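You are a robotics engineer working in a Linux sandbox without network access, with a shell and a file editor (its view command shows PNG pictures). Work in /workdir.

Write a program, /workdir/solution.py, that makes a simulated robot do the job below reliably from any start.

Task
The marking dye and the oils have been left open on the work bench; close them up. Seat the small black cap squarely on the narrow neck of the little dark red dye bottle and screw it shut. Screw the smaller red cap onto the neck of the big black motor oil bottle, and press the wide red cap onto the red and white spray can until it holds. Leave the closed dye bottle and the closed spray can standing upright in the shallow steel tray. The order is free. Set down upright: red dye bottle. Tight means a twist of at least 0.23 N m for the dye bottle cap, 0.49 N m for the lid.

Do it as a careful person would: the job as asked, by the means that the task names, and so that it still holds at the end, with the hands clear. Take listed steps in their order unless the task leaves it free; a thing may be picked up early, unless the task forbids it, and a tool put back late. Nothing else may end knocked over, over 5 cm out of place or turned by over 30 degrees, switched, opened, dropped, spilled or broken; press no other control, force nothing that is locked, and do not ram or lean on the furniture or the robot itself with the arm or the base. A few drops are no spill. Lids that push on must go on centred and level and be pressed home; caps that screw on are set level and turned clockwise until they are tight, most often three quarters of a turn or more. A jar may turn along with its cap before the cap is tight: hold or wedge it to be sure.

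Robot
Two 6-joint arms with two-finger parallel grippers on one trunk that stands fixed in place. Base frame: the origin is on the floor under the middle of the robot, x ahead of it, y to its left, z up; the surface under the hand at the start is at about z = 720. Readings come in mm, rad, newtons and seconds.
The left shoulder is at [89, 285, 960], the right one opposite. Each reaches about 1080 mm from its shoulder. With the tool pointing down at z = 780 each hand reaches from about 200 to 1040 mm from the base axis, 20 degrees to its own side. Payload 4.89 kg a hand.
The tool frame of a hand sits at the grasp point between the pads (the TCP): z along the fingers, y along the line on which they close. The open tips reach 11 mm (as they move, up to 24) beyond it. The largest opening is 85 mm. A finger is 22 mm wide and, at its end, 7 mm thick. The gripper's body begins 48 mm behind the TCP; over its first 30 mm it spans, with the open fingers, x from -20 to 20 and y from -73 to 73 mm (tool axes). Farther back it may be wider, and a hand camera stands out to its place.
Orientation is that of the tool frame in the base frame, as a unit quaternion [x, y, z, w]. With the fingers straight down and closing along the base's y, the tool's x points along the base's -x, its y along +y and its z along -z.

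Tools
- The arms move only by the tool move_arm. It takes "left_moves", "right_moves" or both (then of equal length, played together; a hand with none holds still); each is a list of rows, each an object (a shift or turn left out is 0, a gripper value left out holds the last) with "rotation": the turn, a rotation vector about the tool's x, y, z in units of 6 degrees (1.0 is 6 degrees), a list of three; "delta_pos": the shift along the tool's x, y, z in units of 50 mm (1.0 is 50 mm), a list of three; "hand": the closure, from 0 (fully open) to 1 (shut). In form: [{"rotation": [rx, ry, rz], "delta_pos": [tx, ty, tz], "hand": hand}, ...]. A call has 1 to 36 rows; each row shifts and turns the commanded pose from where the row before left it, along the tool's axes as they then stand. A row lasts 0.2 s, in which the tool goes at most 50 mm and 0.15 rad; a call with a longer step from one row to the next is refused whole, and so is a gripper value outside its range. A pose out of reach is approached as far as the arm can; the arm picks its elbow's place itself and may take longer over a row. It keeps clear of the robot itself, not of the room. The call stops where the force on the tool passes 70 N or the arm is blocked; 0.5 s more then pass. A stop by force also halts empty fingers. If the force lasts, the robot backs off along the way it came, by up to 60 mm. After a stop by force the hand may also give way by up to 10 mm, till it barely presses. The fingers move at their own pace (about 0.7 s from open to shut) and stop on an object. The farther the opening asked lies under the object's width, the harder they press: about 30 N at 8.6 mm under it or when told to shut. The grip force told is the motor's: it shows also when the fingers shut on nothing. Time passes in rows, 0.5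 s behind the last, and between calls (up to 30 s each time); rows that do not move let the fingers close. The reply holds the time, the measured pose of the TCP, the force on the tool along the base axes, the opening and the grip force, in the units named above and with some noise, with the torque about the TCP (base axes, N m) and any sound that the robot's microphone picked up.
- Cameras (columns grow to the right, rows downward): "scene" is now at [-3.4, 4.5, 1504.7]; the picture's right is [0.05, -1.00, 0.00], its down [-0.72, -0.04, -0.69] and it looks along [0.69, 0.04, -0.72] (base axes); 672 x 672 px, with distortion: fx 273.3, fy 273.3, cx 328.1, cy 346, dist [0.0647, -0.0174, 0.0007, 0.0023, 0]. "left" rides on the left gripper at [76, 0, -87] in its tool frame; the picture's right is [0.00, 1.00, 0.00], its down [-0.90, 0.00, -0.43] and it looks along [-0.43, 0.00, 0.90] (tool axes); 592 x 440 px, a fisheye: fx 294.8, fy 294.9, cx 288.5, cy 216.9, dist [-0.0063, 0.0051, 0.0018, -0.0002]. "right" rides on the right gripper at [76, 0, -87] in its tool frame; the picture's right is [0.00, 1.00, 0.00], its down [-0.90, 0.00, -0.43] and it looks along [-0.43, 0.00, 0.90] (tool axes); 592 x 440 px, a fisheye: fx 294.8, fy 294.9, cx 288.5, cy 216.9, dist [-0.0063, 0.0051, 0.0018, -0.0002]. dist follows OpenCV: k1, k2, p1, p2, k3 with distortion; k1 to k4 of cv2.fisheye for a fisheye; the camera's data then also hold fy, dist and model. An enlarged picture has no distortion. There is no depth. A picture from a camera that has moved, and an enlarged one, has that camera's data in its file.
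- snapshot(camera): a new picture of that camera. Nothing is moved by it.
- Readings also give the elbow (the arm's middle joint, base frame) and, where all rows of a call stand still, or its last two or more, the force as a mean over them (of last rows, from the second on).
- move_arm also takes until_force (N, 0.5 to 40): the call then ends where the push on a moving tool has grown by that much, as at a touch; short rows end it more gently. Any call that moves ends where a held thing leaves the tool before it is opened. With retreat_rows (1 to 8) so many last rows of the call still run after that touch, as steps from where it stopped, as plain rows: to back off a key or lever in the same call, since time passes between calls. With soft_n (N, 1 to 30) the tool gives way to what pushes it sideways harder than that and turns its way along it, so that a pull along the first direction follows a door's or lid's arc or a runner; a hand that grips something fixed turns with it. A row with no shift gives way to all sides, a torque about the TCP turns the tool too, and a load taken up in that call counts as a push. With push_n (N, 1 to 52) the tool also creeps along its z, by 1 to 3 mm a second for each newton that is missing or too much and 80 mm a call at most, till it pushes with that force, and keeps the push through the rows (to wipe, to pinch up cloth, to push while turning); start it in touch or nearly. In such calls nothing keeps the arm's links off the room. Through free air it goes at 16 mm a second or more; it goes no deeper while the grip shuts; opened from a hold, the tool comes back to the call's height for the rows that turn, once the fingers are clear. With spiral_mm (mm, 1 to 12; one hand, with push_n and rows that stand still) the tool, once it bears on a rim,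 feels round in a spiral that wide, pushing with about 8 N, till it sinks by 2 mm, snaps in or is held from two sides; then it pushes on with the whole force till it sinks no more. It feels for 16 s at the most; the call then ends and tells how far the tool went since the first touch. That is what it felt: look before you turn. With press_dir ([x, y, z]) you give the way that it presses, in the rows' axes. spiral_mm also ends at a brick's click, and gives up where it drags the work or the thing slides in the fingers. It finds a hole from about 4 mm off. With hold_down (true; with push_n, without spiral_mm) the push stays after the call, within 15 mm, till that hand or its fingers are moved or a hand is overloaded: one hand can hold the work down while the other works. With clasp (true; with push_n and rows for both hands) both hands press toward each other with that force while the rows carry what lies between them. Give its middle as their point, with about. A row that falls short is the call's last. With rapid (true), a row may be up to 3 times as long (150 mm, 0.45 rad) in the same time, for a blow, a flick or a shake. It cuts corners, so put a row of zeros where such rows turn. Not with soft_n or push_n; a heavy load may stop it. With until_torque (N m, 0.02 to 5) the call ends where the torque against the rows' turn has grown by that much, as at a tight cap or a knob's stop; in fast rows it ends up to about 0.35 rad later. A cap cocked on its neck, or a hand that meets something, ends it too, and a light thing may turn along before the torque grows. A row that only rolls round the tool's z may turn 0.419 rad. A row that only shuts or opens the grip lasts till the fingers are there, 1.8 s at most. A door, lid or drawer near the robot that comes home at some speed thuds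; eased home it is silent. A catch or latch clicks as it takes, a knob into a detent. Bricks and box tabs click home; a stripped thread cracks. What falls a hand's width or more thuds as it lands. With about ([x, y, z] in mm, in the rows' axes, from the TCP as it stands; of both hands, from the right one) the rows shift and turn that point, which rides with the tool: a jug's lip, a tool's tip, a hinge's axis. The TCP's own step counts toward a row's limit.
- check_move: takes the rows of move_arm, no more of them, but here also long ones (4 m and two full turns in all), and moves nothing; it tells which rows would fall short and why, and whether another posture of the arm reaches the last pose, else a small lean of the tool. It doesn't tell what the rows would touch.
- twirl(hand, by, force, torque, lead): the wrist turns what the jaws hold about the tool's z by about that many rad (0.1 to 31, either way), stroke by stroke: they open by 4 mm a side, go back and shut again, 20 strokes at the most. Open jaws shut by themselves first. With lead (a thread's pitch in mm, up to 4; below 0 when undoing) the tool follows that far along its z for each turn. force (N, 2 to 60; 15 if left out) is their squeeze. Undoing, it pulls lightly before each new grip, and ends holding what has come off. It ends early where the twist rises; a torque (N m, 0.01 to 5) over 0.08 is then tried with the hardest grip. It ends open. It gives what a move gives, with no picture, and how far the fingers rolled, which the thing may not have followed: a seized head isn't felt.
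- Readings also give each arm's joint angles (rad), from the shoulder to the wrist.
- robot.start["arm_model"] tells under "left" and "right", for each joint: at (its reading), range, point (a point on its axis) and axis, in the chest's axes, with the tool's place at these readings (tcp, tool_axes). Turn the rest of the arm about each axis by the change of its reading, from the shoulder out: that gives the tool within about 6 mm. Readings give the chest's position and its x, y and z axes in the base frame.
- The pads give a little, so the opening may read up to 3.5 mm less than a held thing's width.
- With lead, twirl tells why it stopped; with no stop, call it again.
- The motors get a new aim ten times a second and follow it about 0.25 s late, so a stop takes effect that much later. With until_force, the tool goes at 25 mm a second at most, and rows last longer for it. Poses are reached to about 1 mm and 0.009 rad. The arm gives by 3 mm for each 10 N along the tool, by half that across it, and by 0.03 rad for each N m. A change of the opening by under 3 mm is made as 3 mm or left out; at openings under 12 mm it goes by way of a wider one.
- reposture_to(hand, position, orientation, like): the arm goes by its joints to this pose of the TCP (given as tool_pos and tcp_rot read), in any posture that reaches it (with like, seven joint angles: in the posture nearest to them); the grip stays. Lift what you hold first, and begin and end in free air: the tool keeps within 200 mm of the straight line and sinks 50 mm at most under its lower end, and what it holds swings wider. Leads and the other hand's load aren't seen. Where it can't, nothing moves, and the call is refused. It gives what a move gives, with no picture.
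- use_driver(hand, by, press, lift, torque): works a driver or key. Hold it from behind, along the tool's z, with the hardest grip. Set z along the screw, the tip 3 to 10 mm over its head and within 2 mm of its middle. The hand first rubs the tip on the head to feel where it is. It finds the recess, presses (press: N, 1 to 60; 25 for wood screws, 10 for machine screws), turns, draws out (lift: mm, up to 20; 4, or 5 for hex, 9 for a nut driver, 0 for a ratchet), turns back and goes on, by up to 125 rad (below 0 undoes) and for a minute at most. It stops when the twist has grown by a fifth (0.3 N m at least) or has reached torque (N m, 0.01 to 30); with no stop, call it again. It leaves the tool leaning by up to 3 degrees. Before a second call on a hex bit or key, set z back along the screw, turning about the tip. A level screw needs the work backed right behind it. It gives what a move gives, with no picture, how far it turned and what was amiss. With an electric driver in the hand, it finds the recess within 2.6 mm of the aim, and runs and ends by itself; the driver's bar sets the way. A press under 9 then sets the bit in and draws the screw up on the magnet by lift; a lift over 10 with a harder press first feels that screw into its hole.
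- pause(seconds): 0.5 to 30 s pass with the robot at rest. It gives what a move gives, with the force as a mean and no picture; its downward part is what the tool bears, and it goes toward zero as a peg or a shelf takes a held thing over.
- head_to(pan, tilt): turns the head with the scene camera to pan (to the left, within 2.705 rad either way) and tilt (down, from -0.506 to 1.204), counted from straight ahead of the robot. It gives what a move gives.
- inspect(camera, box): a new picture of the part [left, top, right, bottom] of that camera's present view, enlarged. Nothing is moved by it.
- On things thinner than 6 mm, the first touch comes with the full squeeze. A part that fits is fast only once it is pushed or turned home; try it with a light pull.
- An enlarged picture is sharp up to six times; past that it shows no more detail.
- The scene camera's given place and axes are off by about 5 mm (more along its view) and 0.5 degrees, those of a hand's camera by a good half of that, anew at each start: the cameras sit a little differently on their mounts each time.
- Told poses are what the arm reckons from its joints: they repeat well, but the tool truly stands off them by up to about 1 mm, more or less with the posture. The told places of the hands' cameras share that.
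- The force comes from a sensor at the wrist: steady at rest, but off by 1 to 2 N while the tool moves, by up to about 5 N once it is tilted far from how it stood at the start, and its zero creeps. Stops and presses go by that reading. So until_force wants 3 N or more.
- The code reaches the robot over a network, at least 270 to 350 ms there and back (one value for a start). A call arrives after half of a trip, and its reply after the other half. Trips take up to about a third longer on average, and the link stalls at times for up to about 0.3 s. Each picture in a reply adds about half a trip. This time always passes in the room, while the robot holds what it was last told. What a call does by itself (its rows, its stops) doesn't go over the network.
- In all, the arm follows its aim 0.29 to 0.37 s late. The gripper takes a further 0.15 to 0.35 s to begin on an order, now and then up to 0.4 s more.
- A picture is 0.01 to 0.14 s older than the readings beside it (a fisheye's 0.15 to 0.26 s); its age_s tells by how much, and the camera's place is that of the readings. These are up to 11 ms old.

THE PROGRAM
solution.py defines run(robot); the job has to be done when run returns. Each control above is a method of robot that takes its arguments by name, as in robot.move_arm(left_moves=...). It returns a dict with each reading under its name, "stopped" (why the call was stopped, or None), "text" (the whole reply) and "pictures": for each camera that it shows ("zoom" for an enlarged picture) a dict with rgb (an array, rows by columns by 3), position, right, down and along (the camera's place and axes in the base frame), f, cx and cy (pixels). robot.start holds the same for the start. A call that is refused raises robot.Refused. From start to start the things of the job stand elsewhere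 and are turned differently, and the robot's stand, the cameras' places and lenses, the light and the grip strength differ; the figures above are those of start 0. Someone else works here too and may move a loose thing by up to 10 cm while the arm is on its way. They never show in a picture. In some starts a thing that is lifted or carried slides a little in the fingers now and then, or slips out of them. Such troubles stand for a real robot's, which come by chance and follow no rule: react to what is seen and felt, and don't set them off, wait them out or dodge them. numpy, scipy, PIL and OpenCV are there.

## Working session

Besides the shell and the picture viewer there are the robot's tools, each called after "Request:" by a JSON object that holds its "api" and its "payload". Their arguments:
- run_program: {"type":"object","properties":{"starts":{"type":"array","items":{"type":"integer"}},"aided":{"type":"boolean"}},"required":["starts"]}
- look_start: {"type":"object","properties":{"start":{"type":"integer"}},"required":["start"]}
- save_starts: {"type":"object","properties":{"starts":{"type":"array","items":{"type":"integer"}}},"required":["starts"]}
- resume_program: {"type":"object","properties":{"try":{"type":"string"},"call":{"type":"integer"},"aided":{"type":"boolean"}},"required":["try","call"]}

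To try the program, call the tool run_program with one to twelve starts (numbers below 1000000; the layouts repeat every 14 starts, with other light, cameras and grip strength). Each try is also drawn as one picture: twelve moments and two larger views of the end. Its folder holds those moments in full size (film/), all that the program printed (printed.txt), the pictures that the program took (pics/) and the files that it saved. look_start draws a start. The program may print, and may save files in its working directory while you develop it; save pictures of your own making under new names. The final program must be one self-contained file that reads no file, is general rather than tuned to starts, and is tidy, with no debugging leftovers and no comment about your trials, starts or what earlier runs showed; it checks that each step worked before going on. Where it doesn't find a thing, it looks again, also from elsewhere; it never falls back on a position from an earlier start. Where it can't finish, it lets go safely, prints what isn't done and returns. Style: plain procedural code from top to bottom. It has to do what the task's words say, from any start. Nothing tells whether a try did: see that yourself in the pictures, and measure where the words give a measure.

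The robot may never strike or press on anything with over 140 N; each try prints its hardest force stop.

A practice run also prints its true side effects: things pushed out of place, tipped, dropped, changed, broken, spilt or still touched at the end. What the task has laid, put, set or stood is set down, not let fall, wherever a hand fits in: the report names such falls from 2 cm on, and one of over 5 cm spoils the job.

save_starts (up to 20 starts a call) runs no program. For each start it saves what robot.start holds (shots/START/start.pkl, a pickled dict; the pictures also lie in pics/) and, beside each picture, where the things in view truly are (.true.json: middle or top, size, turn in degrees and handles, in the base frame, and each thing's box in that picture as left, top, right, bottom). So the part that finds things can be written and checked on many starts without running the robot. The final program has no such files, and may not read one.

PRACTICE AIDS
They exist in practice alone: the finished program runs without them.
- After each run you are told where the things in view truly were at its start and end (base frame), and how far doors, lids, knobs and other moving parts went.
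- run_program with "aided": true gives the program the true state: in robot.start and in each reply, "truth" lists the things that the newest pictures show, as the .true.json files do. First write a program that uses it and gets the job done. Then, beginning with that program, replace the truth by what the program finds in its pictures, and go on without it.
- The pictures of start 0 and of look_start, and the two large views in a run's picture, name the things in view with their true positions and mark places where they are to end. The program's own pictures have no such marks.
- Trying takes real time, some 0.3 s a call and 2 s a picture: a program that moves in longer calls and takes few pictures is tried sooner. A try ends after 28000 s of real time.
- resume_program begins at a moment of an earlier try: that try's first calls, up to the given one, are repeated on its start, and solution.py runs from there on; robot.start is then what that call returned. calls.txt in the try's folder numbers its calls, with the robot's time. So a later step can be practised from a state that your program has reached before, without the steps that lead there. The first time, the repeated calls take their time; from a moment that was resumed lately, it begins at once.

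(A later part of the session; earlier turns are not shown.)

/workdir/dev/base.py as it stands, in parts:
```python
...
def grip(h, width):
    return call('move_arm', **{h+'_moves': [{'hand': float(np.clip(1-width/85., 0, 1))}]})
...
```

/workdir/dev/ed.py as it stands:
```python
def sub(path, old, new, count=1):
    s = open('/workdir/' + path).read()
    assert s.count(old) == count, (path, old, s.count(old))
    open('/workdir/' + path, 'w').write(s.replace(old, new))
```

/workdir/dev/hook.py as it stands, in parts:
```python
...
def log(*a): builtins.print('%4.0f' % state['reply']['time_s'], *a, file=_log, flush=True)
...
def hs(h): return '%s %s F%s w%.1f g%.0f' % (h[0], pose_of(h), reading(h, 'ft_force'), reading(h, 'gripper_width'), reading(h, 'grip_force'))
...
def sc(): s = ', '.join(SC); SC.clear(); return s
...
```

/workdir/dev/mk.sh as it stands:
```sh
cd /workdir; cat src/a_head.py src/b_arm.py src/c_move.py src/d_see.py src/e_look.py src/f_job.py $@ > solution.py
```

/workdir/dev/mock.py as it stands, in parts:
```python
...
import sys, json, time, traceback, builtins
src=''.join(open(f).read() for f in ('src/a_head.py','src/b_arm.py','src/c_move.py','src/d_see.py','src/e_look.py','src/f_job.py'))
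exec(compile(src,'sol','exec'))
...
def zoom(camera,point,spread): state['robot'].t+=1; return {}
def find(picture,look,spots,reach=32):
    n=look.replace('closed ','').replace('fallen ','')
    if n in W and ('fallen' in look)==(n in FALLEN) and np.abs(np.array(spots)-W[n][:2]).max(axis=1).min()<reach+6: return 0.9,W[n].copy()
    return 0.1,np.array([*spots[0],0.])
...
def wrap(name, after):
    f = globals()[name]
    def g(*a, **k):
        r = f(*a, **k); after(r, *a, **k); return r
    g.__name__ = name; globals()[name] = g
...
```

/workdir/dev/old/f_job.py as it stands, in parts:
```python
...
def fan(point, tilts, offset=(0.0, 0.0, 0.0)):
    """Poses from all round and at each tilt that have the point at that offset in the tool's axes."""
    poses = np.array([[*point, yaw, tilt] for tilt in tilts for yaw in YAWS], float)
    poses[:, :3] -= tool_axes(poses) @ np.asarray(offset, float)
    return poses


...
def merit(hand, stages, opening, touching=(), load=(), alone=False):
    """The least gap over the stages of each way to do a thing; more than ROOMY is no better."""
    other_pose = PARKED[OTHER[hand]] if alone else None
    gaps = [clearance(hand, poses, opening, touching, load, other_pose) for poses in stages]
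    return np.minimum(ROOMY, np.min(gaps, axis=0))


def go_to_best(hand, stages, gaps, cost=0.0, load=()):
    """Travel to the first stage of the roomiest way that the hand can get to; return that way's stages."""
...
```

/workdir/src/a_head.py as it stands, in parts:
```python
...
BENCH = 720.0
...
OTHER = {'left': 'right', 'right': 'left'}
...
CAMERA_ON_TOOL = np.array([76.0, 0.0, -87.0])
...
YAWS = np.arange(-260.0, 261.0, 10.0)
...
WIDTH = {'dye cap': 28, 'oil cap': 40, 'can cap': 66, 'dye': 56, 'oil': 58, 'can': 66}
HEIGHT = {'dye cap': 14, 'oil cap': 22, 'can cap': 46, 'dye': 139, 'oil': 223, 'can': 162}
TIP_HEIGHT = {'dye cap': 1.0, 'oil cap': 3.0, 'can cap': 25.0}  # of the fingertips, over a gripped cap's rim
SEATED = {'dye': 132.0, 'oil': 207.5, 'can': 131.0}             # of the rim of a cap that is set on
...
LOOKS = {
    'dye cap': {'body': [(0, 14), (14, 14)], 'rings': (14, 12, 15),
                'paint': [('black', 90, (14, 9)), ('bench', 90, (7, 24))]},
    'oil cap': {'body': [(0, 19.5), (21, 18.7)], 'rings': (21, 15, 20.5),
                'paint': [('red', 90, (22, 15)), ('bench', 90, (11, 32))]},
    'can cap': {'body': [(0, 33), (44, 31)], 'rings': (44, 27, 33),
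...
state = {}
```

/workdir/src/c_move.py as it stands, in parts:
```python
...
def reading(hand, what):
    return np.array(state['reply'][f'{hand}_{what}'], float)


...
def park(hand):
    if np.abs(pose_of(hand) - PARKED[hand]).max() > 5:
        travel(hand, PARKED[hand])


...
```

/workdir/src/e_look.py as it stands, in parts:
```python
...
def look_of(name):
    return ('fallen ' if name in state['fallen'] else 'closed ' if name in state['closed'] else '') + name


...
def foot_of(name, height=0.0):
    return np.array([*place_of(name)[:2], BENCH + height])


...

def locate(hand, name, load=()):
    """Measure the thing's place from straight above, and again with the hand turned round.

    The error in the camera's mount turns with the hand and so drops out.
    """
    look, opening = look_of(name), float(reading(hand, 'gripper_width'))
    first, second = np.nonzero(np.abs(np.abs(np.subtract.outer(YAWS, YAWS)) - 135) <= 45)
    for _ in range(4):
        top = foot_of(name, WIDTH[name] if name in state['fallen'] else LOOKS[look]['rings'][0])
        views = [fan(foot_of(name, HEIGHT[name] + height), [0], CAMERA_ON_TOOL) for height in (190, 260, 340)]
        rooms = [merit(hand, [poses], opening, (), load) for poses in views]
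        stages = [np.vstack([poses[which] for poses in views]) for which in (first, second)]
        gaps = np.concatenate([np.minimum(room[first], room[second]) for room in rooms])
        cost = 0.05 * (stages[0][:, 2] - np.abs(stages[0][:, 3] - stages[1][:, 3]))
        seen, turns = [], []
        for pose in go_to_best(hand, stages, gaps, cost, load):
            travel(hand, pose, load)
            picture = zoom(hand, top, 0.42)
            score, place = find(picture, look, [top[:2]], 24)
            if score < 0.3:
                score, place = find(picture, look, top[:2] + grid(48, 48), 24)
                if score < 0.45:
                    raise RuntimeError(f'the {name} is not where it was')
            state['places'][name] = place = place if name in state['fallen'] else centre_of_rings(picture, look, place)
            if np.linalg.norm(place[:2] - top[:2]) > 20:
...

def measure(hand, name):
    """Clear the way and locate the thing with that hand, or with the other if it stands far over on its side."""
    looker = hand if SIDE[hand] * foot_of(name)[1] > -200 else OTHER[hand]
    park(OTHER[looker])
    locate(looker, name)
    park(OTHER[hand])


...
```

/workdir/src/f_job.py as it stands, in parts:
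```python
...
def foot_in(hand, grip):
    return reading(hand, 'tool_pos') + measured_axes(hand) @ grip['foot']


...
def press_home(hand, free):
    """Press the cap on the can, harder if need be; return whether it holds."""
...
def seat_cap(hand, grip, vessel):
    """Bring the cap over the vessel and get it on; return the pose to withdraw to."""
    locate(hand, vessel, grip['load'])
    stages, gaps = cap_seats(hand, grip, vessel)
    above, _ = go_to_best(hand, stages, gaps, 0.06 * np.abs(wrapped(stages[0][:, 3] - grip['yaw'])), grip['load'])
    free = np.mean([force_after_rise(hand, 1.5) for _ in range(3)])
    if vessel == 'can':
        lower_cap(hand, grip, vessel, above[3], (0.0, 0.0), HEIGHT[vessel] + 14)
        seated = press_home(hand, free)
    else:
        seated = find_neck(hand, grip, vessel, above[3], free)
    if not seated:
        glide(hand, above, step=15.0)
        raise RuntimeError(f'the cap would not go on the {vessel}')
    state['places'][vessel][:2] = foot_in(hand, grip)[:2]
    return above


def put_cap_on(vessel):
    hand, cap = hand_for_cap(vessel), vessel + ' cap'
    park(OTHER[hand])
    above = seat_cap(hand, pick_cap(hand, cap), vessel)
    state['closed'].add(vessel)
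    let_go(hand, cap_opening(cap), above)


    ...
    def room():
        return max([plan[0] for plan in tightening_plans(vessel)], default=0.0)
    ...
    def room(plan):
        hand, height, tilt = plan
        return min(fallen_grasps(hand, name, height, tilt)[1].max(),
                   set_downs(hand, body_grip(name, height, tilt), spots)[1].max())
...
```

```bash
cd /workdir
python - <<'E'
import sys
sys.path.insert(0,'dev')
from ed import sub
sub('src/e_look.py', '''def locate(hand, name, load=()):
    """Measure the thing's place from straight above, and again with the hand turned round.

    The error in the camera's mount turns with the hand and so drops out.
    """
    look, opening = look_of(name), float(reading(hand, 'gripper_width'))
    first, second = np.nonzero(np.abs(np.abs(np.subtract.outer(YAWS, YAWS)) - 135) <= 45)
    for _ in range(4):
        top = foot_of(name, WIDTH[name] if name in state['fallen'] else LOOKS[look]['rings'][0])
        views = [fan(foot_of(name, HEIGHT[name] + height), [0], CAMERA_ON_TOOL) for height in (190, 260, 340)]
        rooms = [merit(hand, [poses], opening, (), load) for poses in views]
        stages = [np.vstack([poses[which] for poses in views]) for which in (first, second)]
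        gaps = np.concatenate([np.minimum(room[first], room[second]) for room in rooms])
        cost = 0.05 * (stages[0][:, 2] - np.abs(stages[0][:, 3] - stages[1][:, 3]))
        seen, turns = [], []
        for pose in go_to_best(hand, stages, gaps, cost, load):
''', '''def poses_above(hand, name, load):
    """Poses at three heights that have the hand's camera straight above the thing, with their gaps."""
    poses = np.vstack([fan(foot_of(name, HEIGHT[name] + height), [0], CAMERA_ON_TOOL) for height in (190, 260, 340)])
    return poses, merit(hand, [poses], float(reading(hand, 'gripper_width')), (), load)


def locate(hand, name, load=()):
    """Measure the thing's place from straight above, and again with the hand turned round.

    The error in the camera's mount turns with the hand and so drops out.
    """
    look = look_of(name)
    for _ in range(4):
        top = foot_of(name, WIDTH[name] if name in state['fallen'] else LOOKS[look]['rings'][0])
        poses, gaps = poses_above(hand, name, load)
        apart = np.abs(poses[:, None] - poses)
        first, second = np.nonzero((apart[..., 2] < 1) & (np.abs(apart[..., 3] - 135) <= 45))
        cost = 0.05 * (poses[first, 2] - apart[first, second, 3])
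        seen, turns = [], []
        for pose in go_to_best(hand, [poses[first], poses[second]], np.minimum(gaps[first], gaps[second]), cost, load):
''')
sub('src/e_look.py', '''def measure(hand, name):''', '''def is_still_there(hand, name, load):
    """Take one look from above to see whether the thing stands where it was measured."""
    poses, gaps = poses_above(hand, name, load)
    go_to_best(hand, [poses], gaps, 0.05 * poses[:, 2], load)
    top = foot_of(name, LOOKS[name]['rings'][0])
    score, place = find(zoom(hand, top, 0.42), name, [top[:2]], 24)
    return score > 0.3 and np.linalg.norm(place[:2] - top[:2]) < 10


def measure(hand, name):''')
sub('src/f_job.py', '''    locate(hand, vessel, grip['load'])
    stages, gaps = cap_seats''', '''    if not is_still_there(hand, vessel, grip['load']):
        locate(hand, vessel, grip['load'])
    stages, gaps = cap_seats''')
sub('src/f_job.py', '''        seated = press_home(hand, free)
''', '''        on_nozzle = foot_in(hand, grip)[2] > BENCH + HEIGHT[vessel] - 5
        seated = not on_nozzle and press_home(hand, free)
''')
sub('src/f_job.py', '''    park(OTHER[hand])
    above = seat_cap(''', '''    park(OTHER[hand])
    locate(hand, vessel)
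    above = seat_cap(''')
sub('src/a_head.py', "'can cap': 25.0}", "'can cap': 16.0}")
E
cat >> dev/hook.py <<'E'
wrap('is_still_there', lambda r, h, n, load: log('glance', n, r, sc(), hs(h)))
E
awk 'length>120' src/*.py; sed -n 1,200p dev/mock.py
```

```text
# kinematic stand-in: runs the job's planning without the simulator
import sys, json, time, traceback, builtins
src=''.join(open(f).read() for f in ('src/a_head.py','src/b_arm.py','src/c_move.py','src/d_see.py','src/e_look.py','src/f_job.py'))
exec(compile(src,'sol','exec'))
def key_of(t):
    if t['name'] == 'lid': return 'can cap' if max(t['size']) > 60 else 'oil cap'
    return {'dye bottle cap':'dye cap','marking dye bottle':'dye','motor oil bottle':'oil','steel parts tray':'tray','penetrating oil can':'can'}.get(t['name'])
CAPS={0:(471,150),1:(230,145),3:(225,100),4:(294,100),5:(328,150),7:(368,150),8:(246,150),9:(309,100),10:(314,50),12:(330,196)}
CAPS.update({int(k):v for k,v in json.load(open('dev/caps.json')).items()})
def layout(s):
    P={}
    for t in json.load(open(f'shots/{s}/pics/000_scene.true.json'))['things']:
        k=key_of(t)
        if k: P[k]=np.array([*t['centre'][:2],t['yaw']],float)
    x,y=CAPS[s%14]
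    P.update({'dye cap':np.array([x,y,0.]),'oil cap':np.array([x-30,y-100,0.]),'can cap':np.array([x-20,y-240,0.])})
    return P
class Mock:
    class Refused(Exception): pass
    def __init__(s):
        s.p={h:np.array(PARKED[h][:3]) for h in SIDE}; s.R={h:tool_axes(np.array(PARKED[h])) for h in SIDE}; s.w={h:85. for h in SIDE}; s.t=0; s.n=0; s.start=s.reply()
    def reply(s):
        s.n+=1
        r={'stopped':None,'text':'','time_s':s.t,'pictures':{'scene':{}}}
        for h in SIDE: r.update({h+'_tool_pos':s.p[h].copy(),h+'_tcp_rot':Rotation.from_matrix(s.R[h]).as_quat(),h+'_gripper_width':s.w[h],h+'_ft_force':[0,0,0],h+'_torque':[0,0,9.0*(W.get('turn',0)>265)],h+'_grip_force':0})
        return r
    def move_arm(s,**k):
        for h in SIDE:
            for row in k.get(h+'_moves',[]):
                d=50*np.array(row.get('delta_pos',[0,0,0.])); w=6*np.array(row.get('rotation',[0,0,0.]))
                assert np.linalg.norm(d)<=50 and np.linalg.norm(w)<=8.6,(d,w)
                s.p[h]=s.p[h]+s.R[h]@d; s.R[h]=s.R[h]@Rotation.from_rotvec(w,degrees=True).as_matrix(); s.t+=0.2
                if 'hand' in row: s.w[h]=85*(1-row['hand'])
        s.t+=1
        return s.reply()
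    def check_move(s,**k): return {'text':''}
    def head_to(s,**k): return s.reply()
    def snapshot(s,**k): return s.reply()
    def pause(s,seconds): s.t+=seconds; return s.reply()
LOG=[]; W={}; FALLEN=set(); DROP={}
def print(*a,**k): LOG.append(' '.join(map(str,a)))
def zoom(camera,point,spread): state['robot'].t+=1; return {}
def find(picture,look,spots,reach=32):
    n=look.replace('closed ','').replace('fallen ','')
    if n in W and ('fallen' in look)==(n in FALLEN) and np.abs(np.array(spots)-W[n][:2]).max(axis=1).min()<reach+6: return 0.9,W[n].copy()
    return 0.1,np.array([*spots[0],0.])
def centre_of_rings(picture,look,place): return place
def is_gripping(hand,name):
    if name in FALLEN and state['held']: return False
    set_opening(hand,WIDTH[name]); return True
def press_home(hand,free): return True
def holds_in_pull(hand,free): return True
def confirm(hand,name): pass
def red_strip(*a): pass
def slide_in(*a): return 0, False
def locate_tray(): view_from('left', foot_of('tray', 22), (15, 0, -15), 330.0)
def wrap(name, after):
    f = globals()[name]
    def g(*a, **k):
        r = f(*a, **k); after(r, *a, **k); return r
    g.__name__ = name; globals()[name] = g
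wrap('note_grip',lambda _,h,r:(W.pop(r['name']),FALLEN.discard(r['name']),LOG.append('%s%.0f/%.0f'%(h[0],r['tilt'],r['height']) if 'cap' not in r['name'] else '%s%.0f'%(h[0],r['tilt']))))
wrap('leave_standing',lambda r,h,g:W.update({g['name']:state['places'][g['name']].copy()}))
wrap('go_to_best',lambda r,h,st,gaps,cost=0.0,load=():len(st)>2 and LOG.append('g%.0f'%[g for g,p in zip(gaps,st[0]) if np.allclose(p,r[0])][0]))
wrap('route',lambda r,*a,**k:holds_vessel() and r[1] is not None and LOG.append('[z%.0f gap%.0f n%d]'%(max(c[2] for c in r[1]),r[0],len(r[1]))))
wrap('move_aside',lambda r,*a:LOG.append('aside'))
wrap('workable_plan',lambda r,v:W.update(turn=0))
wrap('turn_until_tight',lambda r,h,v,f,stroke,sl:LOG.append('%s %s/%d'%(v,h[0],stroke)))
lift0=lift
def lift(hand,name):
    g=lift0(hand,name)
    if name in DROP:
        rng=DROP.pop(name); p=foot_in(hand,g)[:2]
        for i in range(500):
            q=np.array([*(p+rng.normal(size=2)*110),rng.uniform(0,360)]); ax=np.array([np.cos(np.radians(q[2])),np.sin(np.radians(q[2]))])
            pts=np.c_[q[:2]+np.linspace(-55,55,5)[:,None]*ax,np.full(5,730.)]
            if pts[:,0].min()>195 and q[0]<700 and -420<q[1]<330 and all(prism_distance(pts,W[k],BULK[k][0]).min()>36 for k in W if k!='turn'): break
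        W[name]=q; FALLEN.add(name); LOG.append('DROP%s'%q.round()); set_opening(hand,0); raise RuntimeError('dropped')
    return g
feel0=feel
def feel(hand,goal,force,step=4.0):
    if force==4.0: feel0(hand,raised(goal,20),force,step); return True
    feel0(hand,goal,force,step); return False
roll0=roll
def roll(hand,by,pace,**o):
    by=min(by,max(1,270-W['turn'])); W['turn']+=by; return roll0(hand,by,pace)[0],W['turn']>260
def trial(P):
    W.clear(); W.update({k:v.copy() for k,v in P.items()}); m=Mock(); state.clear(); LOG.clear(); t=time.time()
    run(m); res='FAIL' if any('Not done' in l for l in LOG) else 'ok'
    return '%s %s sim %.0f calls %d cpu %.0f'%(res,LOG,m.t,m.n,time.time()-t)
def shaken(s):
    P=layout(s%14)
    if s<14: return P,''
    rng=np.random.default_rng(s); n=rng.choice(['dye','can','dye cap','oil cap','can cap','dye','can','oil']); x0=P['oil cap'][0]
    for i in range(200):
        a=rng.uniform(0,6.28); q=P[n]+[*(rng.uniform(40,100)*np.array([np.cos(a),np.sin(a)])),0]
        r=BULK[n][0][1]
        if q[0]<max(x0-20,200) or q[0]>max(P[k][0] for k in('dye','can','oil'))+30 or q[1]>330: continue
        if all(prism_distance(np.array([*q[:2],720.]),P[k],BULK[k][0])>r+25 for k in P if k!=n): P[n]=q; return P,'%s->%s'%(n,q[:2].round())
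    return P,'same'
if __name__=='__main__':
    for s in (range(*map(int,sys.argv[1].split(':'))) if ':' in sys.argv[1] else map(int,sys.argv[1:])):
        P,note=shaken(s if s<1000 else s%14); FALLEN.clear(); DROP.update({n:np.random.default_rng(s+k) for k,n in enumerate(('can','dye'))} if s>=1000 else {}); builtins.print(s,note,trial(P),flush=True)
```

```bash
cd /workdir && timeout 570 python dev/mock.py 0:14:1 2>&1 | cut -c1-260; sh dev/mk.sh dev/hook.py
```

```text
0  ok ['g25', 'r0', 'g25', 'r-0', 'g25', 'l0', 'g25', 'l-60/112', '[z956 gap24 n2]', 'g25', 'g25', 'r-45/79', '[z919 gap46 n2]', 'g25', 'aside', 'dye r/100', 'g25', 'l-45/79', '[z923 gap40 n2]', 'g25', 'oil l/280'] sim 842 calls 282 cpu 11
1  ok ['g25', 'r0', 'g24', 'l7', 'g25', 'l-0', 'g25', 'l-60/112', '[z956 gap29 n2]', 'g25', 'dye l/50', 'g25', 'l-45/79', '[z923 gap49 n2]', 'g25', 'oil l/280'] sim 793 calls 267 cpu 6
2  ok ['g25', 'r0', 'g25', 'r-0', 'g25', 'l0', 'g14', 'l-60/112', '[z956 gap32 n2]', 'g25', 'dye l/100', 'g25', 'l-45/79', '[z923 gap48 n2]', 'g25', 'oil r/280'] sim 742 calls 247 cpu 6
3  ok ['g22', 'r0', 'g22', 'r14', 'g8', 'l0', 'g21', 'l-60/112', '[z956 gap28 n2]', 'g25', 'dye l/100', 'g25', 'l-45/79', '[z923 gap40 n2]', 'g25', 'oil l/280'] sim 780 calls 255 cpu 6
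4  ok ['g25', 'r-7', 'g25', 'l-0', 'g25', 'l-0', 'g25', 'r-60/112', '[z1130 gap19 n3]', 'g25', 'aside', 'g25', 'l-60/112', '[z956 gap26 n2]', 'g25', 'dye l/100', 'g25', 'l-45/79', '[z923 gap53 n2]', 'g25', 'oil l/280'] sim 844 calls 281 cpu 10
5  ok ['g25', 'r-0', 'g25', 'l-0', 'g23', 'l-0', 'g25', 'l-60/112', '[z956 gap21 n2]', 'g25', 'dye l/100', 'g25', 'l-45/79', '[z923 gap42 n2]', 'g25', 'oil l/280'] sim 775 calls 254 cpu 6
6  ok ['g25', 'r0', 'g16', 'l-7', 'g22', 'l0', 'g25', 'l-60/112', '[z956 gap18 n2]', 'g25', 'dye l/100', 'g25', 'l-45/79', '[z923 gap34 n2]', 'g25', 'oil r/280'] sim 757 calls 249 cpu 8
7  ok ['g25', 'r-14', 'g25', 'r0', 'g25', 'l-0', 'g25', 'l-60/112', '[z956 gap13 n2]', 'g24', 'dye l/100', 'g25', 'l-45/79', '[z923 gap40 n2]', 'g25', 'oil l/280'] sim 754 calls 251 cpu 7
8  ok ['g25', 'r0', 'g25', 'r0', 'g7', 'l0', 'g25', 'l-60/112', '[z956 gap22 n2]', 'g25', 'dye l/100', 'g25', 'l-45/79', '[z923 gap32 n2]', 'g25', 'oil r/280'] sim 764 calls 252 cpu 6
9  ok ['g25', 'r0', 'g25', 'r0', 'g25', 'l-0', 'g25', 'l-60/112', '[z956 gap36 n2]', 'g25', 'dye l/100', 'g25', 'l-45/79', '[z923 gap49 n2]', 'g25', 'oil l/280'] sim 761 calls 250 cpu 7
10  ok ['g25', 'r-0', 'g7', 'r-14', 'g6', 'l7', 'g14', 'l-60/112', '[z956 gap50 n2]', 'g25', 'dye l/100', 'g25', 'l-45/79', '[z923 gap34 n2]', 'g25', 'oil l/280'] sim 755 calls 249 cpu 7
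11  ok ['g25', 'r-7', 'g25', 'r-7', 'g25', 'l-0', 'g25', 'l-60/112', '[z1030 gap38 n3]', 'g25', 'dye l/100', 'g25', 'l-45/79', '[z923 gap53 n2]', 'g25', 'oil l/280'] sim 751 calls 247 cpu 7
12  ok ['g25', 'r0', 'g23', 'l-0', 'g24', 'l-14', 'g25', 'l-60/112', '[z956 gap18 n2]', 'g25', 'dye l/100', 'g25', 'l-45/79', '[z923 gap18 n2]', 'g18', 'oil l/280'] sim 773 calls 252 cpu 7
13  ok ['g25', 'r0', 'g25', 'l0', 'g4', 'l-7', 'g25', 'l-60/112', '[z956 gap18 n2]', 'g25', 'dye r/50', 'g25', 'l-45/79', '[z923 gap15 n2]', 'g25', 'oil l/280'] sim 783 calls 263 cpu 7
```

Request:
{"api": "run_program", "payload": {"starts": [123,32,79,31,110,103,124,125,126,127,128,129], "aided": true}}

```text
start 123: the program ran to its end; ended at 952 s after 502 calls; force stops 0; side effects: none; picture: runs/037_start123/film.png
truly, at the start (base frame, mm): marking dye bottle middle [464.0, 227.0, 789.0], turned -85.0 degrees; steel parts tray middle [968.0, 115.0, 731.0], turned 165.0 degrees; motor oil bottle middle [449.0, -20.0, 831.0], turned -80.0 degrees; penetrating oil can middle [388.0, -198.0, 801.0], turned -114.0 degrees; bench scale tare button middle [571.0, 185.0, 739.0], slid to -0.0 (shut 0.0, open 2.0); bench scale middle [657.0, 240.0, 729.0], turned -90.0 degrees; wire brush middle [682.0, 65.0, 740.0], turned 0.0 degrees; dye bottle cap middle [377.0, 150.0, 727.0], turned -90.0 degrees
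truly, at the end (base frame, mm): marking dye bottle middle [908.0, 129.0, 793.0], turned -86.0 degrees; steel parts tray middle [968.0, 115.0, 731.0], turned 165.0 degrees; motor oil bottle middle [448.0, -19.0, 831.0], turned -80.0 degrees; penetrating oil can middle [1018.0, 97.0, 805.0], turned -73.0 degrees; lid middle [448.0, -19.0, 936.0], turned 7.0 degrees
truly, parts that move: bench scale tare button slides from 0 (shut) to 2 (open) mm: -0 at the start, -0 to -0 on the way, -0 at the end

start 32: the program ran to its end; ended at 1132 s after 602 calls; force stops 0; side effects: none; picture: runs/037_start32/film.png
truly, at the start (base frame, mm): marking dye bottle middle [380.0, 252.0, 789.0], turned 131.0 degrees; steel parts tray middle [863.0, 234.0, 731.0], turned 1.0 degrees; motor oil bottle middle [377.0, -145.0, 831.0], turned 96.0 degrees; penetrating oil can middle [410.0, -267.0, 801.0], turned 86.0 degrees; worn dressing stone middle [865.0, 525.0, 1059.0], turned -65.0 degrees; bench scale middle [574.0, 190.0, 729.0], turned -90.0 degrees; long tee wrench middle [853.0, 454.0, 790.0], turned -104.0 degrees; worn dressing stone middle [880.0, 600.0, 1055.0], turned -100.0 degrees; bench scale tare button middle [488.0, 135.0, 739.0], slid to -0.0 (shut 0.0, open 2.0); middle tee wrench middle [930.0, 444.0, 805.0], turned -52.0 degrees; worn dressing stone middle [965.0, 555.0, 1057.0], turned -55.0 degrees; wire brush middle [599.0, 15.0, 740.0], turned 0.0 degrees; grease tin lid middle [865.0, 612.0, 926.0], turned -90.0 degrees; steel tee bracket middle [615.0, -330.0, 757.0], turned -86.0 degrees
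truly, at the end (base frame, mm): marking dye bottle middle [808.0, 238.0, 793.0], turned 133.0 degrees; steel parts tray middle [863.0, 234.0, 731.0], turned 1.0 degrees; motor oil bottle middle [377.0, -145.0, 831.0], turned 95.0 degrees; penetrating oil can middle [924.0, 235.0, 805.0], turned 42.0 degrees; lid middle [377.0, -145.0, 936.0], turned 7.0 degrees; steel tee bracket middle [615.0, -330.0, 757.0], turned -86.0 degrees
truly, parts that move: bench scale tare button slides from 0 (shut) to 2 (open) mm: -0 at the start, -0 to -0 on the way, -0 at the end; feed slide switch turns from 0 (shut) to 90 (open) degrees: 0 at the start, 0 to 0 on the way, 0 at the end
stand_in_tray: the can has slid down in the fingers

start 79: the program ran to its end; ended at 997 s after 546 calls; force stops 0; side effects: none; picture: runs/037_start79/film.png
truly, at the start (base frame, mm): marking dye bottle middle [388.0, 215.0, 789.0], turned -12.0 degrees; steel parts tray middle [844.0, 160.0, 731.0], turned -94.0 degrees; motor oil bottle middle [412.0, -117.0, 831.0], turned 82.0 degrees; penetrating oil can middle [228.0, -239.0, 801.0], turned -36.0 degrees; steel tee bracket middle [565.0, -330.0, 757.0], turned -86.0 degrees; steel base plate middle [695.0, -335.0, 736.0], turned -93.0 degrees; steel pipe foot middle [690.0, -200.0, 759.0], turned -90.0 degrees; earth magnet middle [698.0, -476.0, 755.0], turned -115.0 degrees; bench scale tare button middle [503.0, 135.0, 739.0], slid to -0.0 (shut 0.0, open 2.0); bench scale middle [589.0, 190.0, 729.0], turned -90.0 degrees; steel lug middle [810.0, -230.0, 735.0], turned -75.0 degrees; angle iron offcut middle [825.0, -400.0, 735.0], turned -96.0 degrees; pliers middle [631.0, -73.0, 728.0], turned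 5.0 degrees; wire brush middle [614.0, 15.0, 740.0], turned 0.0 degrees; worn dressing stone middle [815.0, 525.0, 1059.0], turned -65.0 degrees
truly, at the end (base frame, mm): marking dye bottle middle [848.0, 222.0, 793.0], turned -22.0 degrees; steel parts tray middle [844.0, 160.0, 731.0], turned -94.0 degrees; motor oil bottle middle [413.0, -116.0, 831.0], turned 81.0 degrees; penetrating oil can middle [838.0, 108.0, 805.0], turned 23.0 degrees; lid middle [413.0, -116.0, 936.0], turned 9.0 degrees; steel tee bracket middle [565.0, -330.0, 757.0], turned -86.0 degrees; worn dressing stone middle [815.0, 525.0, 1059.0], turned -65.0 degrees
truly, parts that move: bench scale tare button slides from 0 (shut) to 2 (open) mm: -0 at the start, -0 to -0 on the way, -0 at the end
put_cap_on: the right hand was stopped: stopped in row 7 (right hand): the held thing left the tool; the commanded pose is now the measured one

start 31: the program ran to its end; ended at 966 s after 520 calls; force stops 0; side effects: none; picture: runs/037_start31/film.png
truly, at the start (base frame, mm): marking dye bottle middle [293.0, 103.0, 789.0], turned 18.0 degrees; steel parts tray middle [797.0, 202.0, 731.0], turned 112.0 degrees; motor oil bottle middle [362.0, -115.0, 831.0], turned -65.0 degrees; penetrating oil can middle [259.0, -250.0, 801.0], turned -62.0 degrees; steel tee bracket middle [565.0, -330.0, 757.0], turned -86.0 degrees; bench scale middle [505.0, 190.0, 729.0], turned -90.0 degrees; bench scale tare button middle [419.0, 135.0, 739.0], slid to -0.0 (shut 0.0, open 2.0); wire brush middle [530.0, 15.0, 740.0], turned 0.0 degrees
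truly, at the end (base frame, mm): marking dye bottle middle [776.0, 256.0, 793.0], turned -12.0 degrees; steel parts tray middle [797.0, 202.0, 731.0], turned 112.0 degrees; motor oil bottle middle [363.0, -116.0, 831.0], turned -65.0 degrees; penetrating oil can middle [821.0, 147.0, 805.0], turned 88.0 degrees; lid middle [363.0, -116.0, 936.0], turned 7.0 degrees; steel tee bracket middle [565.0, -330.0, 757.0], turned -86.0 degrees; worn dressing stone middle [815.0, 525.0, 1059.0], turned -65.0 degrees
truly, parts that move: bench scale tare button slides from 0 (shut) to 2 (open) mm: -0 at the start, -0 to -0 on the way, -0 at the end

start 110: the program ran to its end; ended at 1655 s after 1012 calls; force stops 0; side effects: none; picture: runs/037_start110/film.png
truly, at the start (base frame, mm): marking dye bottle middle [318.0, 268.0, 789.0], turned 28.0 degrees; steel parts tray middle [898.0, 152.0, 731.0], turned 101.0 degrees; motor oil bottle middle [424.0, 53.0, 831.0], turned 144.0 degrees; penetrating oil can middle [413.0, -102.0, 801.0], turned -155.0 degrees; pliers middle [652.0, 23.0, 728.0], turned 5.0 degrees; bench scale tare button middle [524.0, 231.0, 739.0], slid to -0.0 (shut 0.0, open 2.0); bench scale middle [610.0, 286.0, 729.0], turned -90.0 degrees; steel pipe foot middle [740.0, -150.0, 759.0], turned -90.0 degrees; wire brush middle [635.0, 111.0, 740.0], turned 0.0 degrees; steel tee bracket middle [615.0, -280.0, 757.0], turned -86.0 degrees; lid middle [310.0, -44.0, 743.0], turned -90.0 degrees; dye bottle cap middle [330.0, 196.0, 727.0], turned -90.0 degrees
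truly, at the end (base frame, mm): marking dye bottle middle [318.0, 268.0, 789.0], turned 28.0 degrees; steel parts tray middle [898.0, 152.0, 731.0], turned 101.0 degrees; motor oil bottle middle [423.0, 53.0, 831.0], turned 145.0 degrees; penetrating oil can middle [909.0, 95.0, 805.0], turned 180.0 degrees; dye bottle cap middle [319.0, 267.0, 866.0], turned 99.0 degrees; steel tee bracket middle [615.0, -280.0, 757.0], turned -86.0 degrees
truly, parts that move: bench scale tare button slides from 0 (shut) to 2 (open) mm: -0 at the start, -0 to -0 on the way, -0 at the end
put_cap_on: the left hand was stopped: stopped in row 14 (left hand): the held thing left the tool; the commanded pose is now the measured one
put_cap_on: the cap would not go on the dye
go_to_best: the left hand has no room
put_cap_on: the dye cap is not where it was
put_cap_on: the dye cap is not where it was
put_cap_on: the dye cap is not where it was
put_cap_on: the dye cap is not where it was
put_cap_on: the dye cap is not where it was
put_cap_on: the dye cap is not where it was
Not done: set the cap on the dye bottle
Not done: screw the dye bottle shut
Not done: stand the dye bottle in the tray

start 103: the program ran to its end; ended at 1148 s after 607 calls; force stops 0; side effects: none; picture: runs/037_start103/film.png
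truly, at the start (base frame, mm): marking dye bottle middle [352.0, 244.0, 789.0], turned 35.0 degrees; steel parts tray middle [847.0, 251.0, 731.0], turned -81.0 degrees; motor oil bottle middle [428.0, 49.0, 831.0], turned 75.0 degrees; penetrating oil can middle [422.0, -363.0, 801.0], turned -84.0 degrees; bench scale tare button middle [522.0, 185.0, 739.0], slid to -0.0 (shut 0.0, open 2.0); bench scale middle [608.0, 240.0, 729.0], turned -90.0 degrees; steel tee bracket middle [565.0, -280.0, 757.0], turned -86.0 degrees; steel pipe foot middle [690.0, -150.0, 759.0], turned -90.0 degrees; worn dressing stone middle [815.0, 575.0, 1059.0], turned -65.0 degrees; wire brush middle [633.0, 65.0, 740.0], turned 0.0 degrees
truly, at the end (base frame, mm): marking dye bottle middle [856.0, 199.0, 793.0], turned 39.0 degrees; steel parts tray middle [847.0, 251.0, 731.0], turned -81.0 degrees; motor oil bottle middle [429.0, 49.0, 831.0], turned 75.0 degrees; penetrating oil can middle [837.0, 311.0, 805.0], turned -15.0 degrees; steel tee bracket middle [565.0, -280.0, 757.0], turned -86.0 degrees
truly, parts that move: bench scale tare button slides from 0 (shut) to 2 (open) mm: -0 at the start, -0 to -0 on the way, -0 at the end; drive wheel turns from 0 (shut) to 360 (open) degrees: 0 at the start, 0 to 0 on the way, 0 at the end; torch trigger slides from 0 (shut) to 5 (open) mm: -0 at the start, -0 to -0 on the way, -0 at the end; bench grinder start button slides from 0 (shut) to 5 (open) mm: -0 at the start, -0 to -0 on the way, -0 at the end
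stand_in_tray: the can has slid down in the fingers
stand_in_tray: the dye has slid down in the fingers

start 124: the program ran to its end; ended at 976 s after 504 calls; force stops 0; side effects: none; picture: runs/037_start124/film.png
truly, at the start (base frame, mm): marking dye bottle middle [318.0, 268.0, 789.0], turned 28.0 degrees; steel parts tray middle [898.0, 152.0, 731.0], turned 101.0 degrees; motor oil bottle middle [424.0, 53.0, 831.0], turned 144.0 degrees; penetrating oil can middle [413.0, -102.0, 801.0], turned -155.0 degrees; worn dressing stone middle [865.0, 575.0, 1059.0], turned -65.0 degrees; steel tee bracket middle [615.0, -280.0, 757.0], turned -86.0 degrees; bench scale middle [610.0, 286.0, 729.0], turned -90.0 degrees; steel pipe foot middle [740.0, -150.0, 759.0], turned -90.0 degrees; bench scale tare button middle [524.0, 231.0, 739.0], slid to -0.0 (shut 0.0, open 2.0); worn dressing stone middle [880.0, 650.0, 1055.0], turned -100.0 degrees; pliers middle [652.0, 23.0, 728.0], turned 5.0 degrees; steel base plate middle [745.0, -285.0, 736.0], turned -93.0 degrees; long tee wrench middle [853.0, 504.0, 790.0], turned -104.0 degrees; grease tin lid middle [865.0, 662.0, 926.0], turned -90.0 degrees; lid middle [310.0, -44.0, 743.0], turned -90.0 degrees
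truly, at the end (base frame, mm): marking dye bottle middle [886.0, 212.0, 793.0], turned -30.0 degrees; steel parts tray middle [898.0, 152.0, 731.0], turned 101.0 degrees; motor oil bottle middle [424.0, 53.0, 831.0], turned 144.0 degrees; penetrating oil can middle [907.0, 98.0, 805.0], turned 180.0 degrees; steel tee bracket middle [615.0, -280.0, 757.0], turned -86.0 degrees
truly, parts that move: bench scale tare button slides from 0 (shut) to 2 (open) mm: -0 at the start, -0 to -0 on the way, -0 at the end

start 125: the program ran to its end; ended at 1097 s after 600 calls; force stops 0; side effects: none; picture: runs/037_start125/film.png
truly, at the start (base frame, mm): marking dye bottle middle [263.0, 187.0, 789.0], turned -9.0 degrees; steel parts tray middle [900.0, 184.0, 731.0], turned -86.0 degrees; motor oil bottle middle [409.0, 84.0, 831.0], turned 102.0 degrees; penetrating oil can middle [466.0, -104.0, 801.0], turned -46.0 degrees; worn dressing stone middle [865.0, 525.0, 1059.0], turned -65.0 degrees; worn dressing stone middle [880.0, 600.0, 1055.0], turned -100.0 degrees; bench scale middle [610.0, 238.0, 729.0], turned -90.0 degrees; long tee wrench middle [853.0, 454.0, 790.0], turned -104.0 degrees; pliers middle [652.0, -25.0, 728.0], turned 5.0 degrees; worn dressing stone middle [965.0, 555.0, 1057.0], turned -55.0 degrees; grease tin lid middle [865.0, 612.0, 926.0], turned -90.0 degrees; bench scale tare button middle [524.0, 183.0, 739.0], slid to -0.0 (shut 0.0, open 2.0); steel pipe foot middle [740.0, -200.0, 759.0], turned -90.0 degrees; middle tee wrench middle [930.0, 444.0, 805.0], turned -52.0 degrees; steel tee bracket middle [615.0, -330.0, 757.0], turned -86.0 degrees; wire brush middle [635.0, 63.0, 740.0], turned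 0.0 degrees
truly, at the end (base frame, mm): marking dye bottle middle [904.0, 242.0, 793.0], turned -89.0 degrees; steel parts tray middle [900.0, 184.0, 731.0], turned -86.0 degrees; motor oil bottle middle [408.0, 85.0, 831.0], turned 101.0 degrees; penetrating oil can middle [906.0, 133.0, 805.0], turned -69.0 degrees; steel tee bracket middle [615.0, -330.0, 757.0], turned -86.0 degrees
truly, parts that move: bench scale tare button slides from 0 (shut) to 2 (open) mm: -0 at the start, -0 to -0 on the way, -0 at the end
stand_in_tray: the left hand could not get where it was sent

start 126: the program ran to its end; ended at 1077 s after 577 calls; force stops 0; side effects: none; picture: runs/037_start126/film.png
truly, at the start (base frame, mm): marking dye bottle middle [514.0, 305.0, 789.0], turned 32.0 degrees; steel parts tray middle [956.0, 210.0, 731.0], turned -88.0 degrees; motor oil bottle middle [594.0, -20.0, 831.0], turned -174.0 degrees; penetrating oil can middle [402.0, -253.0, 801.0], turned 98.0 degrees; lid middle [451.0, -90.0, 743.0], turned -90.0 degrees; steel tee bracket middle [715.0, -280.0, 757.0], turned -86.0 degrees; bench scale tare button middle [665.0, 185.0, 739.0], slid to -0.0 (shut 0.0, open 2.0); lid middle [441.0, 50.0, 731.0], turned -90.0 degrees; bench scale middle [751.0, 240.0, 729.0], turned -90.0 degrees; dye bottle cap middle [471.0, 150.0, 727.0], turned -90.0 degrees
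truly, at the end (base frame, mm): marking dye bottle middle [963.0, 152.0, 793.0], turned 33.0 degrees; steel parts tray middle [956.0, 210.0, 731.0], turned -88.0 degrees; motor oil bottle middle [595.0, -21.0, 831.0], turned -174.0 degrees; penetrating oil can middle [958.0, 271.0, 805.0], turned -171.0 degrees; lid middle [595.0, -21.0, 936.0], turned 8.0 degrees
truly, parts that move: bench scale tare button slides from 0 (shut) to 2 (open) mm: -0 at the start, -0 to -0 on the way, -0 at the end

start 127: the program ran to its end; ended at 1053 s after 571 calls; force stops 0; side effects: none; picture: runs/037_start127/film.png
truly, at the start (base frame, mm): marking dye bottle middle [332.0, 238.0, 789.0], turned 5.0 degrees; steel parts tray middle [715.0, 205.0, 731.0], turned -88.0 degrees; motor oil bottle middle [341.0, 72.0, 831.0], turned 103.0 degrees; penetrating oil can middle [358.0, -118.0, 801.0], turned -31.0 degrees; worn dressing stone middle [765.0, 525.0, 1059.0], turned -65.0 degrees; steel pipe foot middle [640.0, -200.0, 759.0], turned -90.0 degrees; pliers middle [552.0, -28.0, 728.0], turned 5.0 degrees; worn dressing stone middle [780.0, 600.0, 1055.0], turned -100.0 degrees; wire brush middle [535.0, 60.0, 740.0], turned 0.0 degrees; worn dressing stone middle [865.0, 555.0, 1057.0], turned -55.0 degrees; steel tee bracket middle [515.0, -330.0, 757.0], turned -86.0 degrees
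truly, at the end (base frame, mm): marking dye bottle middle [716.0, 259.0, 793.0], turned 75.0 degrees; steel parts tray middle [715.0, 205.0, 731.0], turned -88.0 degrees; motor oil bottle middle [343.0, 73.0, 831.0], turned 103.0 degrees; penetrating oil can middle [720.0, 144.0, 805.0], turned -23.0 degrees; worn dressing stone middle [765.0, 525.0, 1059.0], turned -65.0 degrees; steel tee bracket middle [515.0, -330.0, 757.0], turned -86.0 degrees; worn dressing stone middle [780.0, 600.0, 1055.0], turned -100.0 degrees; earth magnet middle [648.0, -476.0, 755.0], turned -115.0 degrees; steel base plate middle [645.0, -335.0, 736.0], turned -93.0 degrees
truly, parts that move: bench scale tare button slides from 0 (shut) to 2 (open) mm: -0 at the start, -0 to -0 on the way, -0 at the end
stand_in_tray: the can has slid down in the fingers

start 128: the program ran to its end; ended at 947 s after 511 calls; force stops 0; side effects: none; picture: runs/037_start128/film.png
truly, at the start (base frame, mm): marking dye bottle middle [335.0, 273.0, 789.0], turned 95.0 degrees; steel parts tray middle [799.0, 208.0, 731.0], turned 95.0 degrees; motor oil bottle middle [365.0, -15.0, 831.0], turned -115.0 degrees; penetrating oil can middle [326.0, -181.0, 801.0], turned 97.0 degrees; steel pipe foot middle [640.0, -150.0, 759.0], turned -90.0 degrees; bench scale tare button middle [461.0, 185.0, 739.0], slid to -0.0 (shut 0.0, open 2.0); worn dressing stone middle [765.0, 575.0, 1059.0], turned -65.0 degrees; bench scale middle [547.0, 240.0, 729.0], turned -90.0 degrees; pliers middle [589.0, -23.0, 728.0], turned 5.0 degrees; steel tee bracket middle [515.0, -280.0, 757.0], turned -86.0 degrees; wire brush middle [572.0, 65.0, 740.0], turned 0.0 degrees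; steel base plate middle [645.0, -285.0, 736.0], turned -93.0 degrees
truly, at the end (base frame, mm): marking dye bottle middle [797.0, 267.0, 793.0], turned 55.0 degrees; steel parts tray middle [799.0, 208.0, 731.0], turned 95.0 degrees; motor oil bottle middle [366.0, -15.0, 831.0], turned -115.0 degrees; penetrating oil can middle [807.0, 152.0, 805.0], turned -135.0 degrees; worn dressing stone middle [765.0, 575.0, 1059.0], turned -65.0 degrees; steel tee bracket middle [515.0, -280.0, 757.0], turned -86.0 degrees; lid middle [366.0, -15.0, 936.0], turned 8.0 degrees; earth magnet middle [648.0, -426.0, 755.0], turned -115.0 degrees; drive wheel middle [650.0, -665.0, 850.0], turned to 0.0 degrees (shut 0.0, open 360.0)
truly, parts that move: bench scale tare button slides from 0 (shut) to 2 (open) mm: -0 at the start, -0 to -0 on the way, -0 at the end; drive wheel turns from 0 (shut) to 360 (open) degrees: 0 at the start, 0 to 0 on the way, 0 at the end

start 129: the program ran to its end; ended at 992 s after 537 calls; force stops 0; side effects: none; picture: runs/037_start129/film.png
truly, at the start (base frame, mm): marking dye bottle middle [293.0, 103.0, 789.0], turned 18.0 degrees; steel parts tray middle [797.0, 202.0, 731.0], turned 112.0 degrees; motor oil bottle middle [362.0, -115.0, 831.0], turned -65.0 degrees; penetrating oil can middle [259.0, -250.0, 801.0], turned -62.0 degrees; wire brush middle [530.0, 15.0, 740.0], turned 0.0 degrees; bench scale middle [505.0, 190.0, 729.0], turned -90.0 degrees; bench scale tare button middle [419.0, 135.0, 739.0], slid to -0.0 (shut 0.0, open 2.0); pliers middle [547.0, -73.0, 728.0], turned 5.0 degrees; steel tee bracket middle [565.0, -330.0, 757.0], turned -86.0 degrees
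truly, at the end (base frame, mm): marking dye bottle middle [775.0, 255.0, 793.0], turned -23.0 degrees; steel parts tray middle [797.0, 202.0, 731.0], turned 112.0 degrees; motor oil bottle middle [363.0, -116.0, 831.0], turned -65.0 degrees; penetrating oil can middle [816.0, 150.0, 805.0], turned 89.0 degrees; lid middle [363.0, -116.0, 936.0], turned 8.0 degrees; steel tee bracket middle [565.0, -330.0, 757.0], turned -86.0 degrees; worn dressing stone middle [815.0, 525.0, 1059.0], turned -65.0 degrees
truly, parts that move: bench scale tare button slides from 0 (shut) to 2 (open) mm: -0 at the start, -0 to -0 on the way, -0 at the end
```

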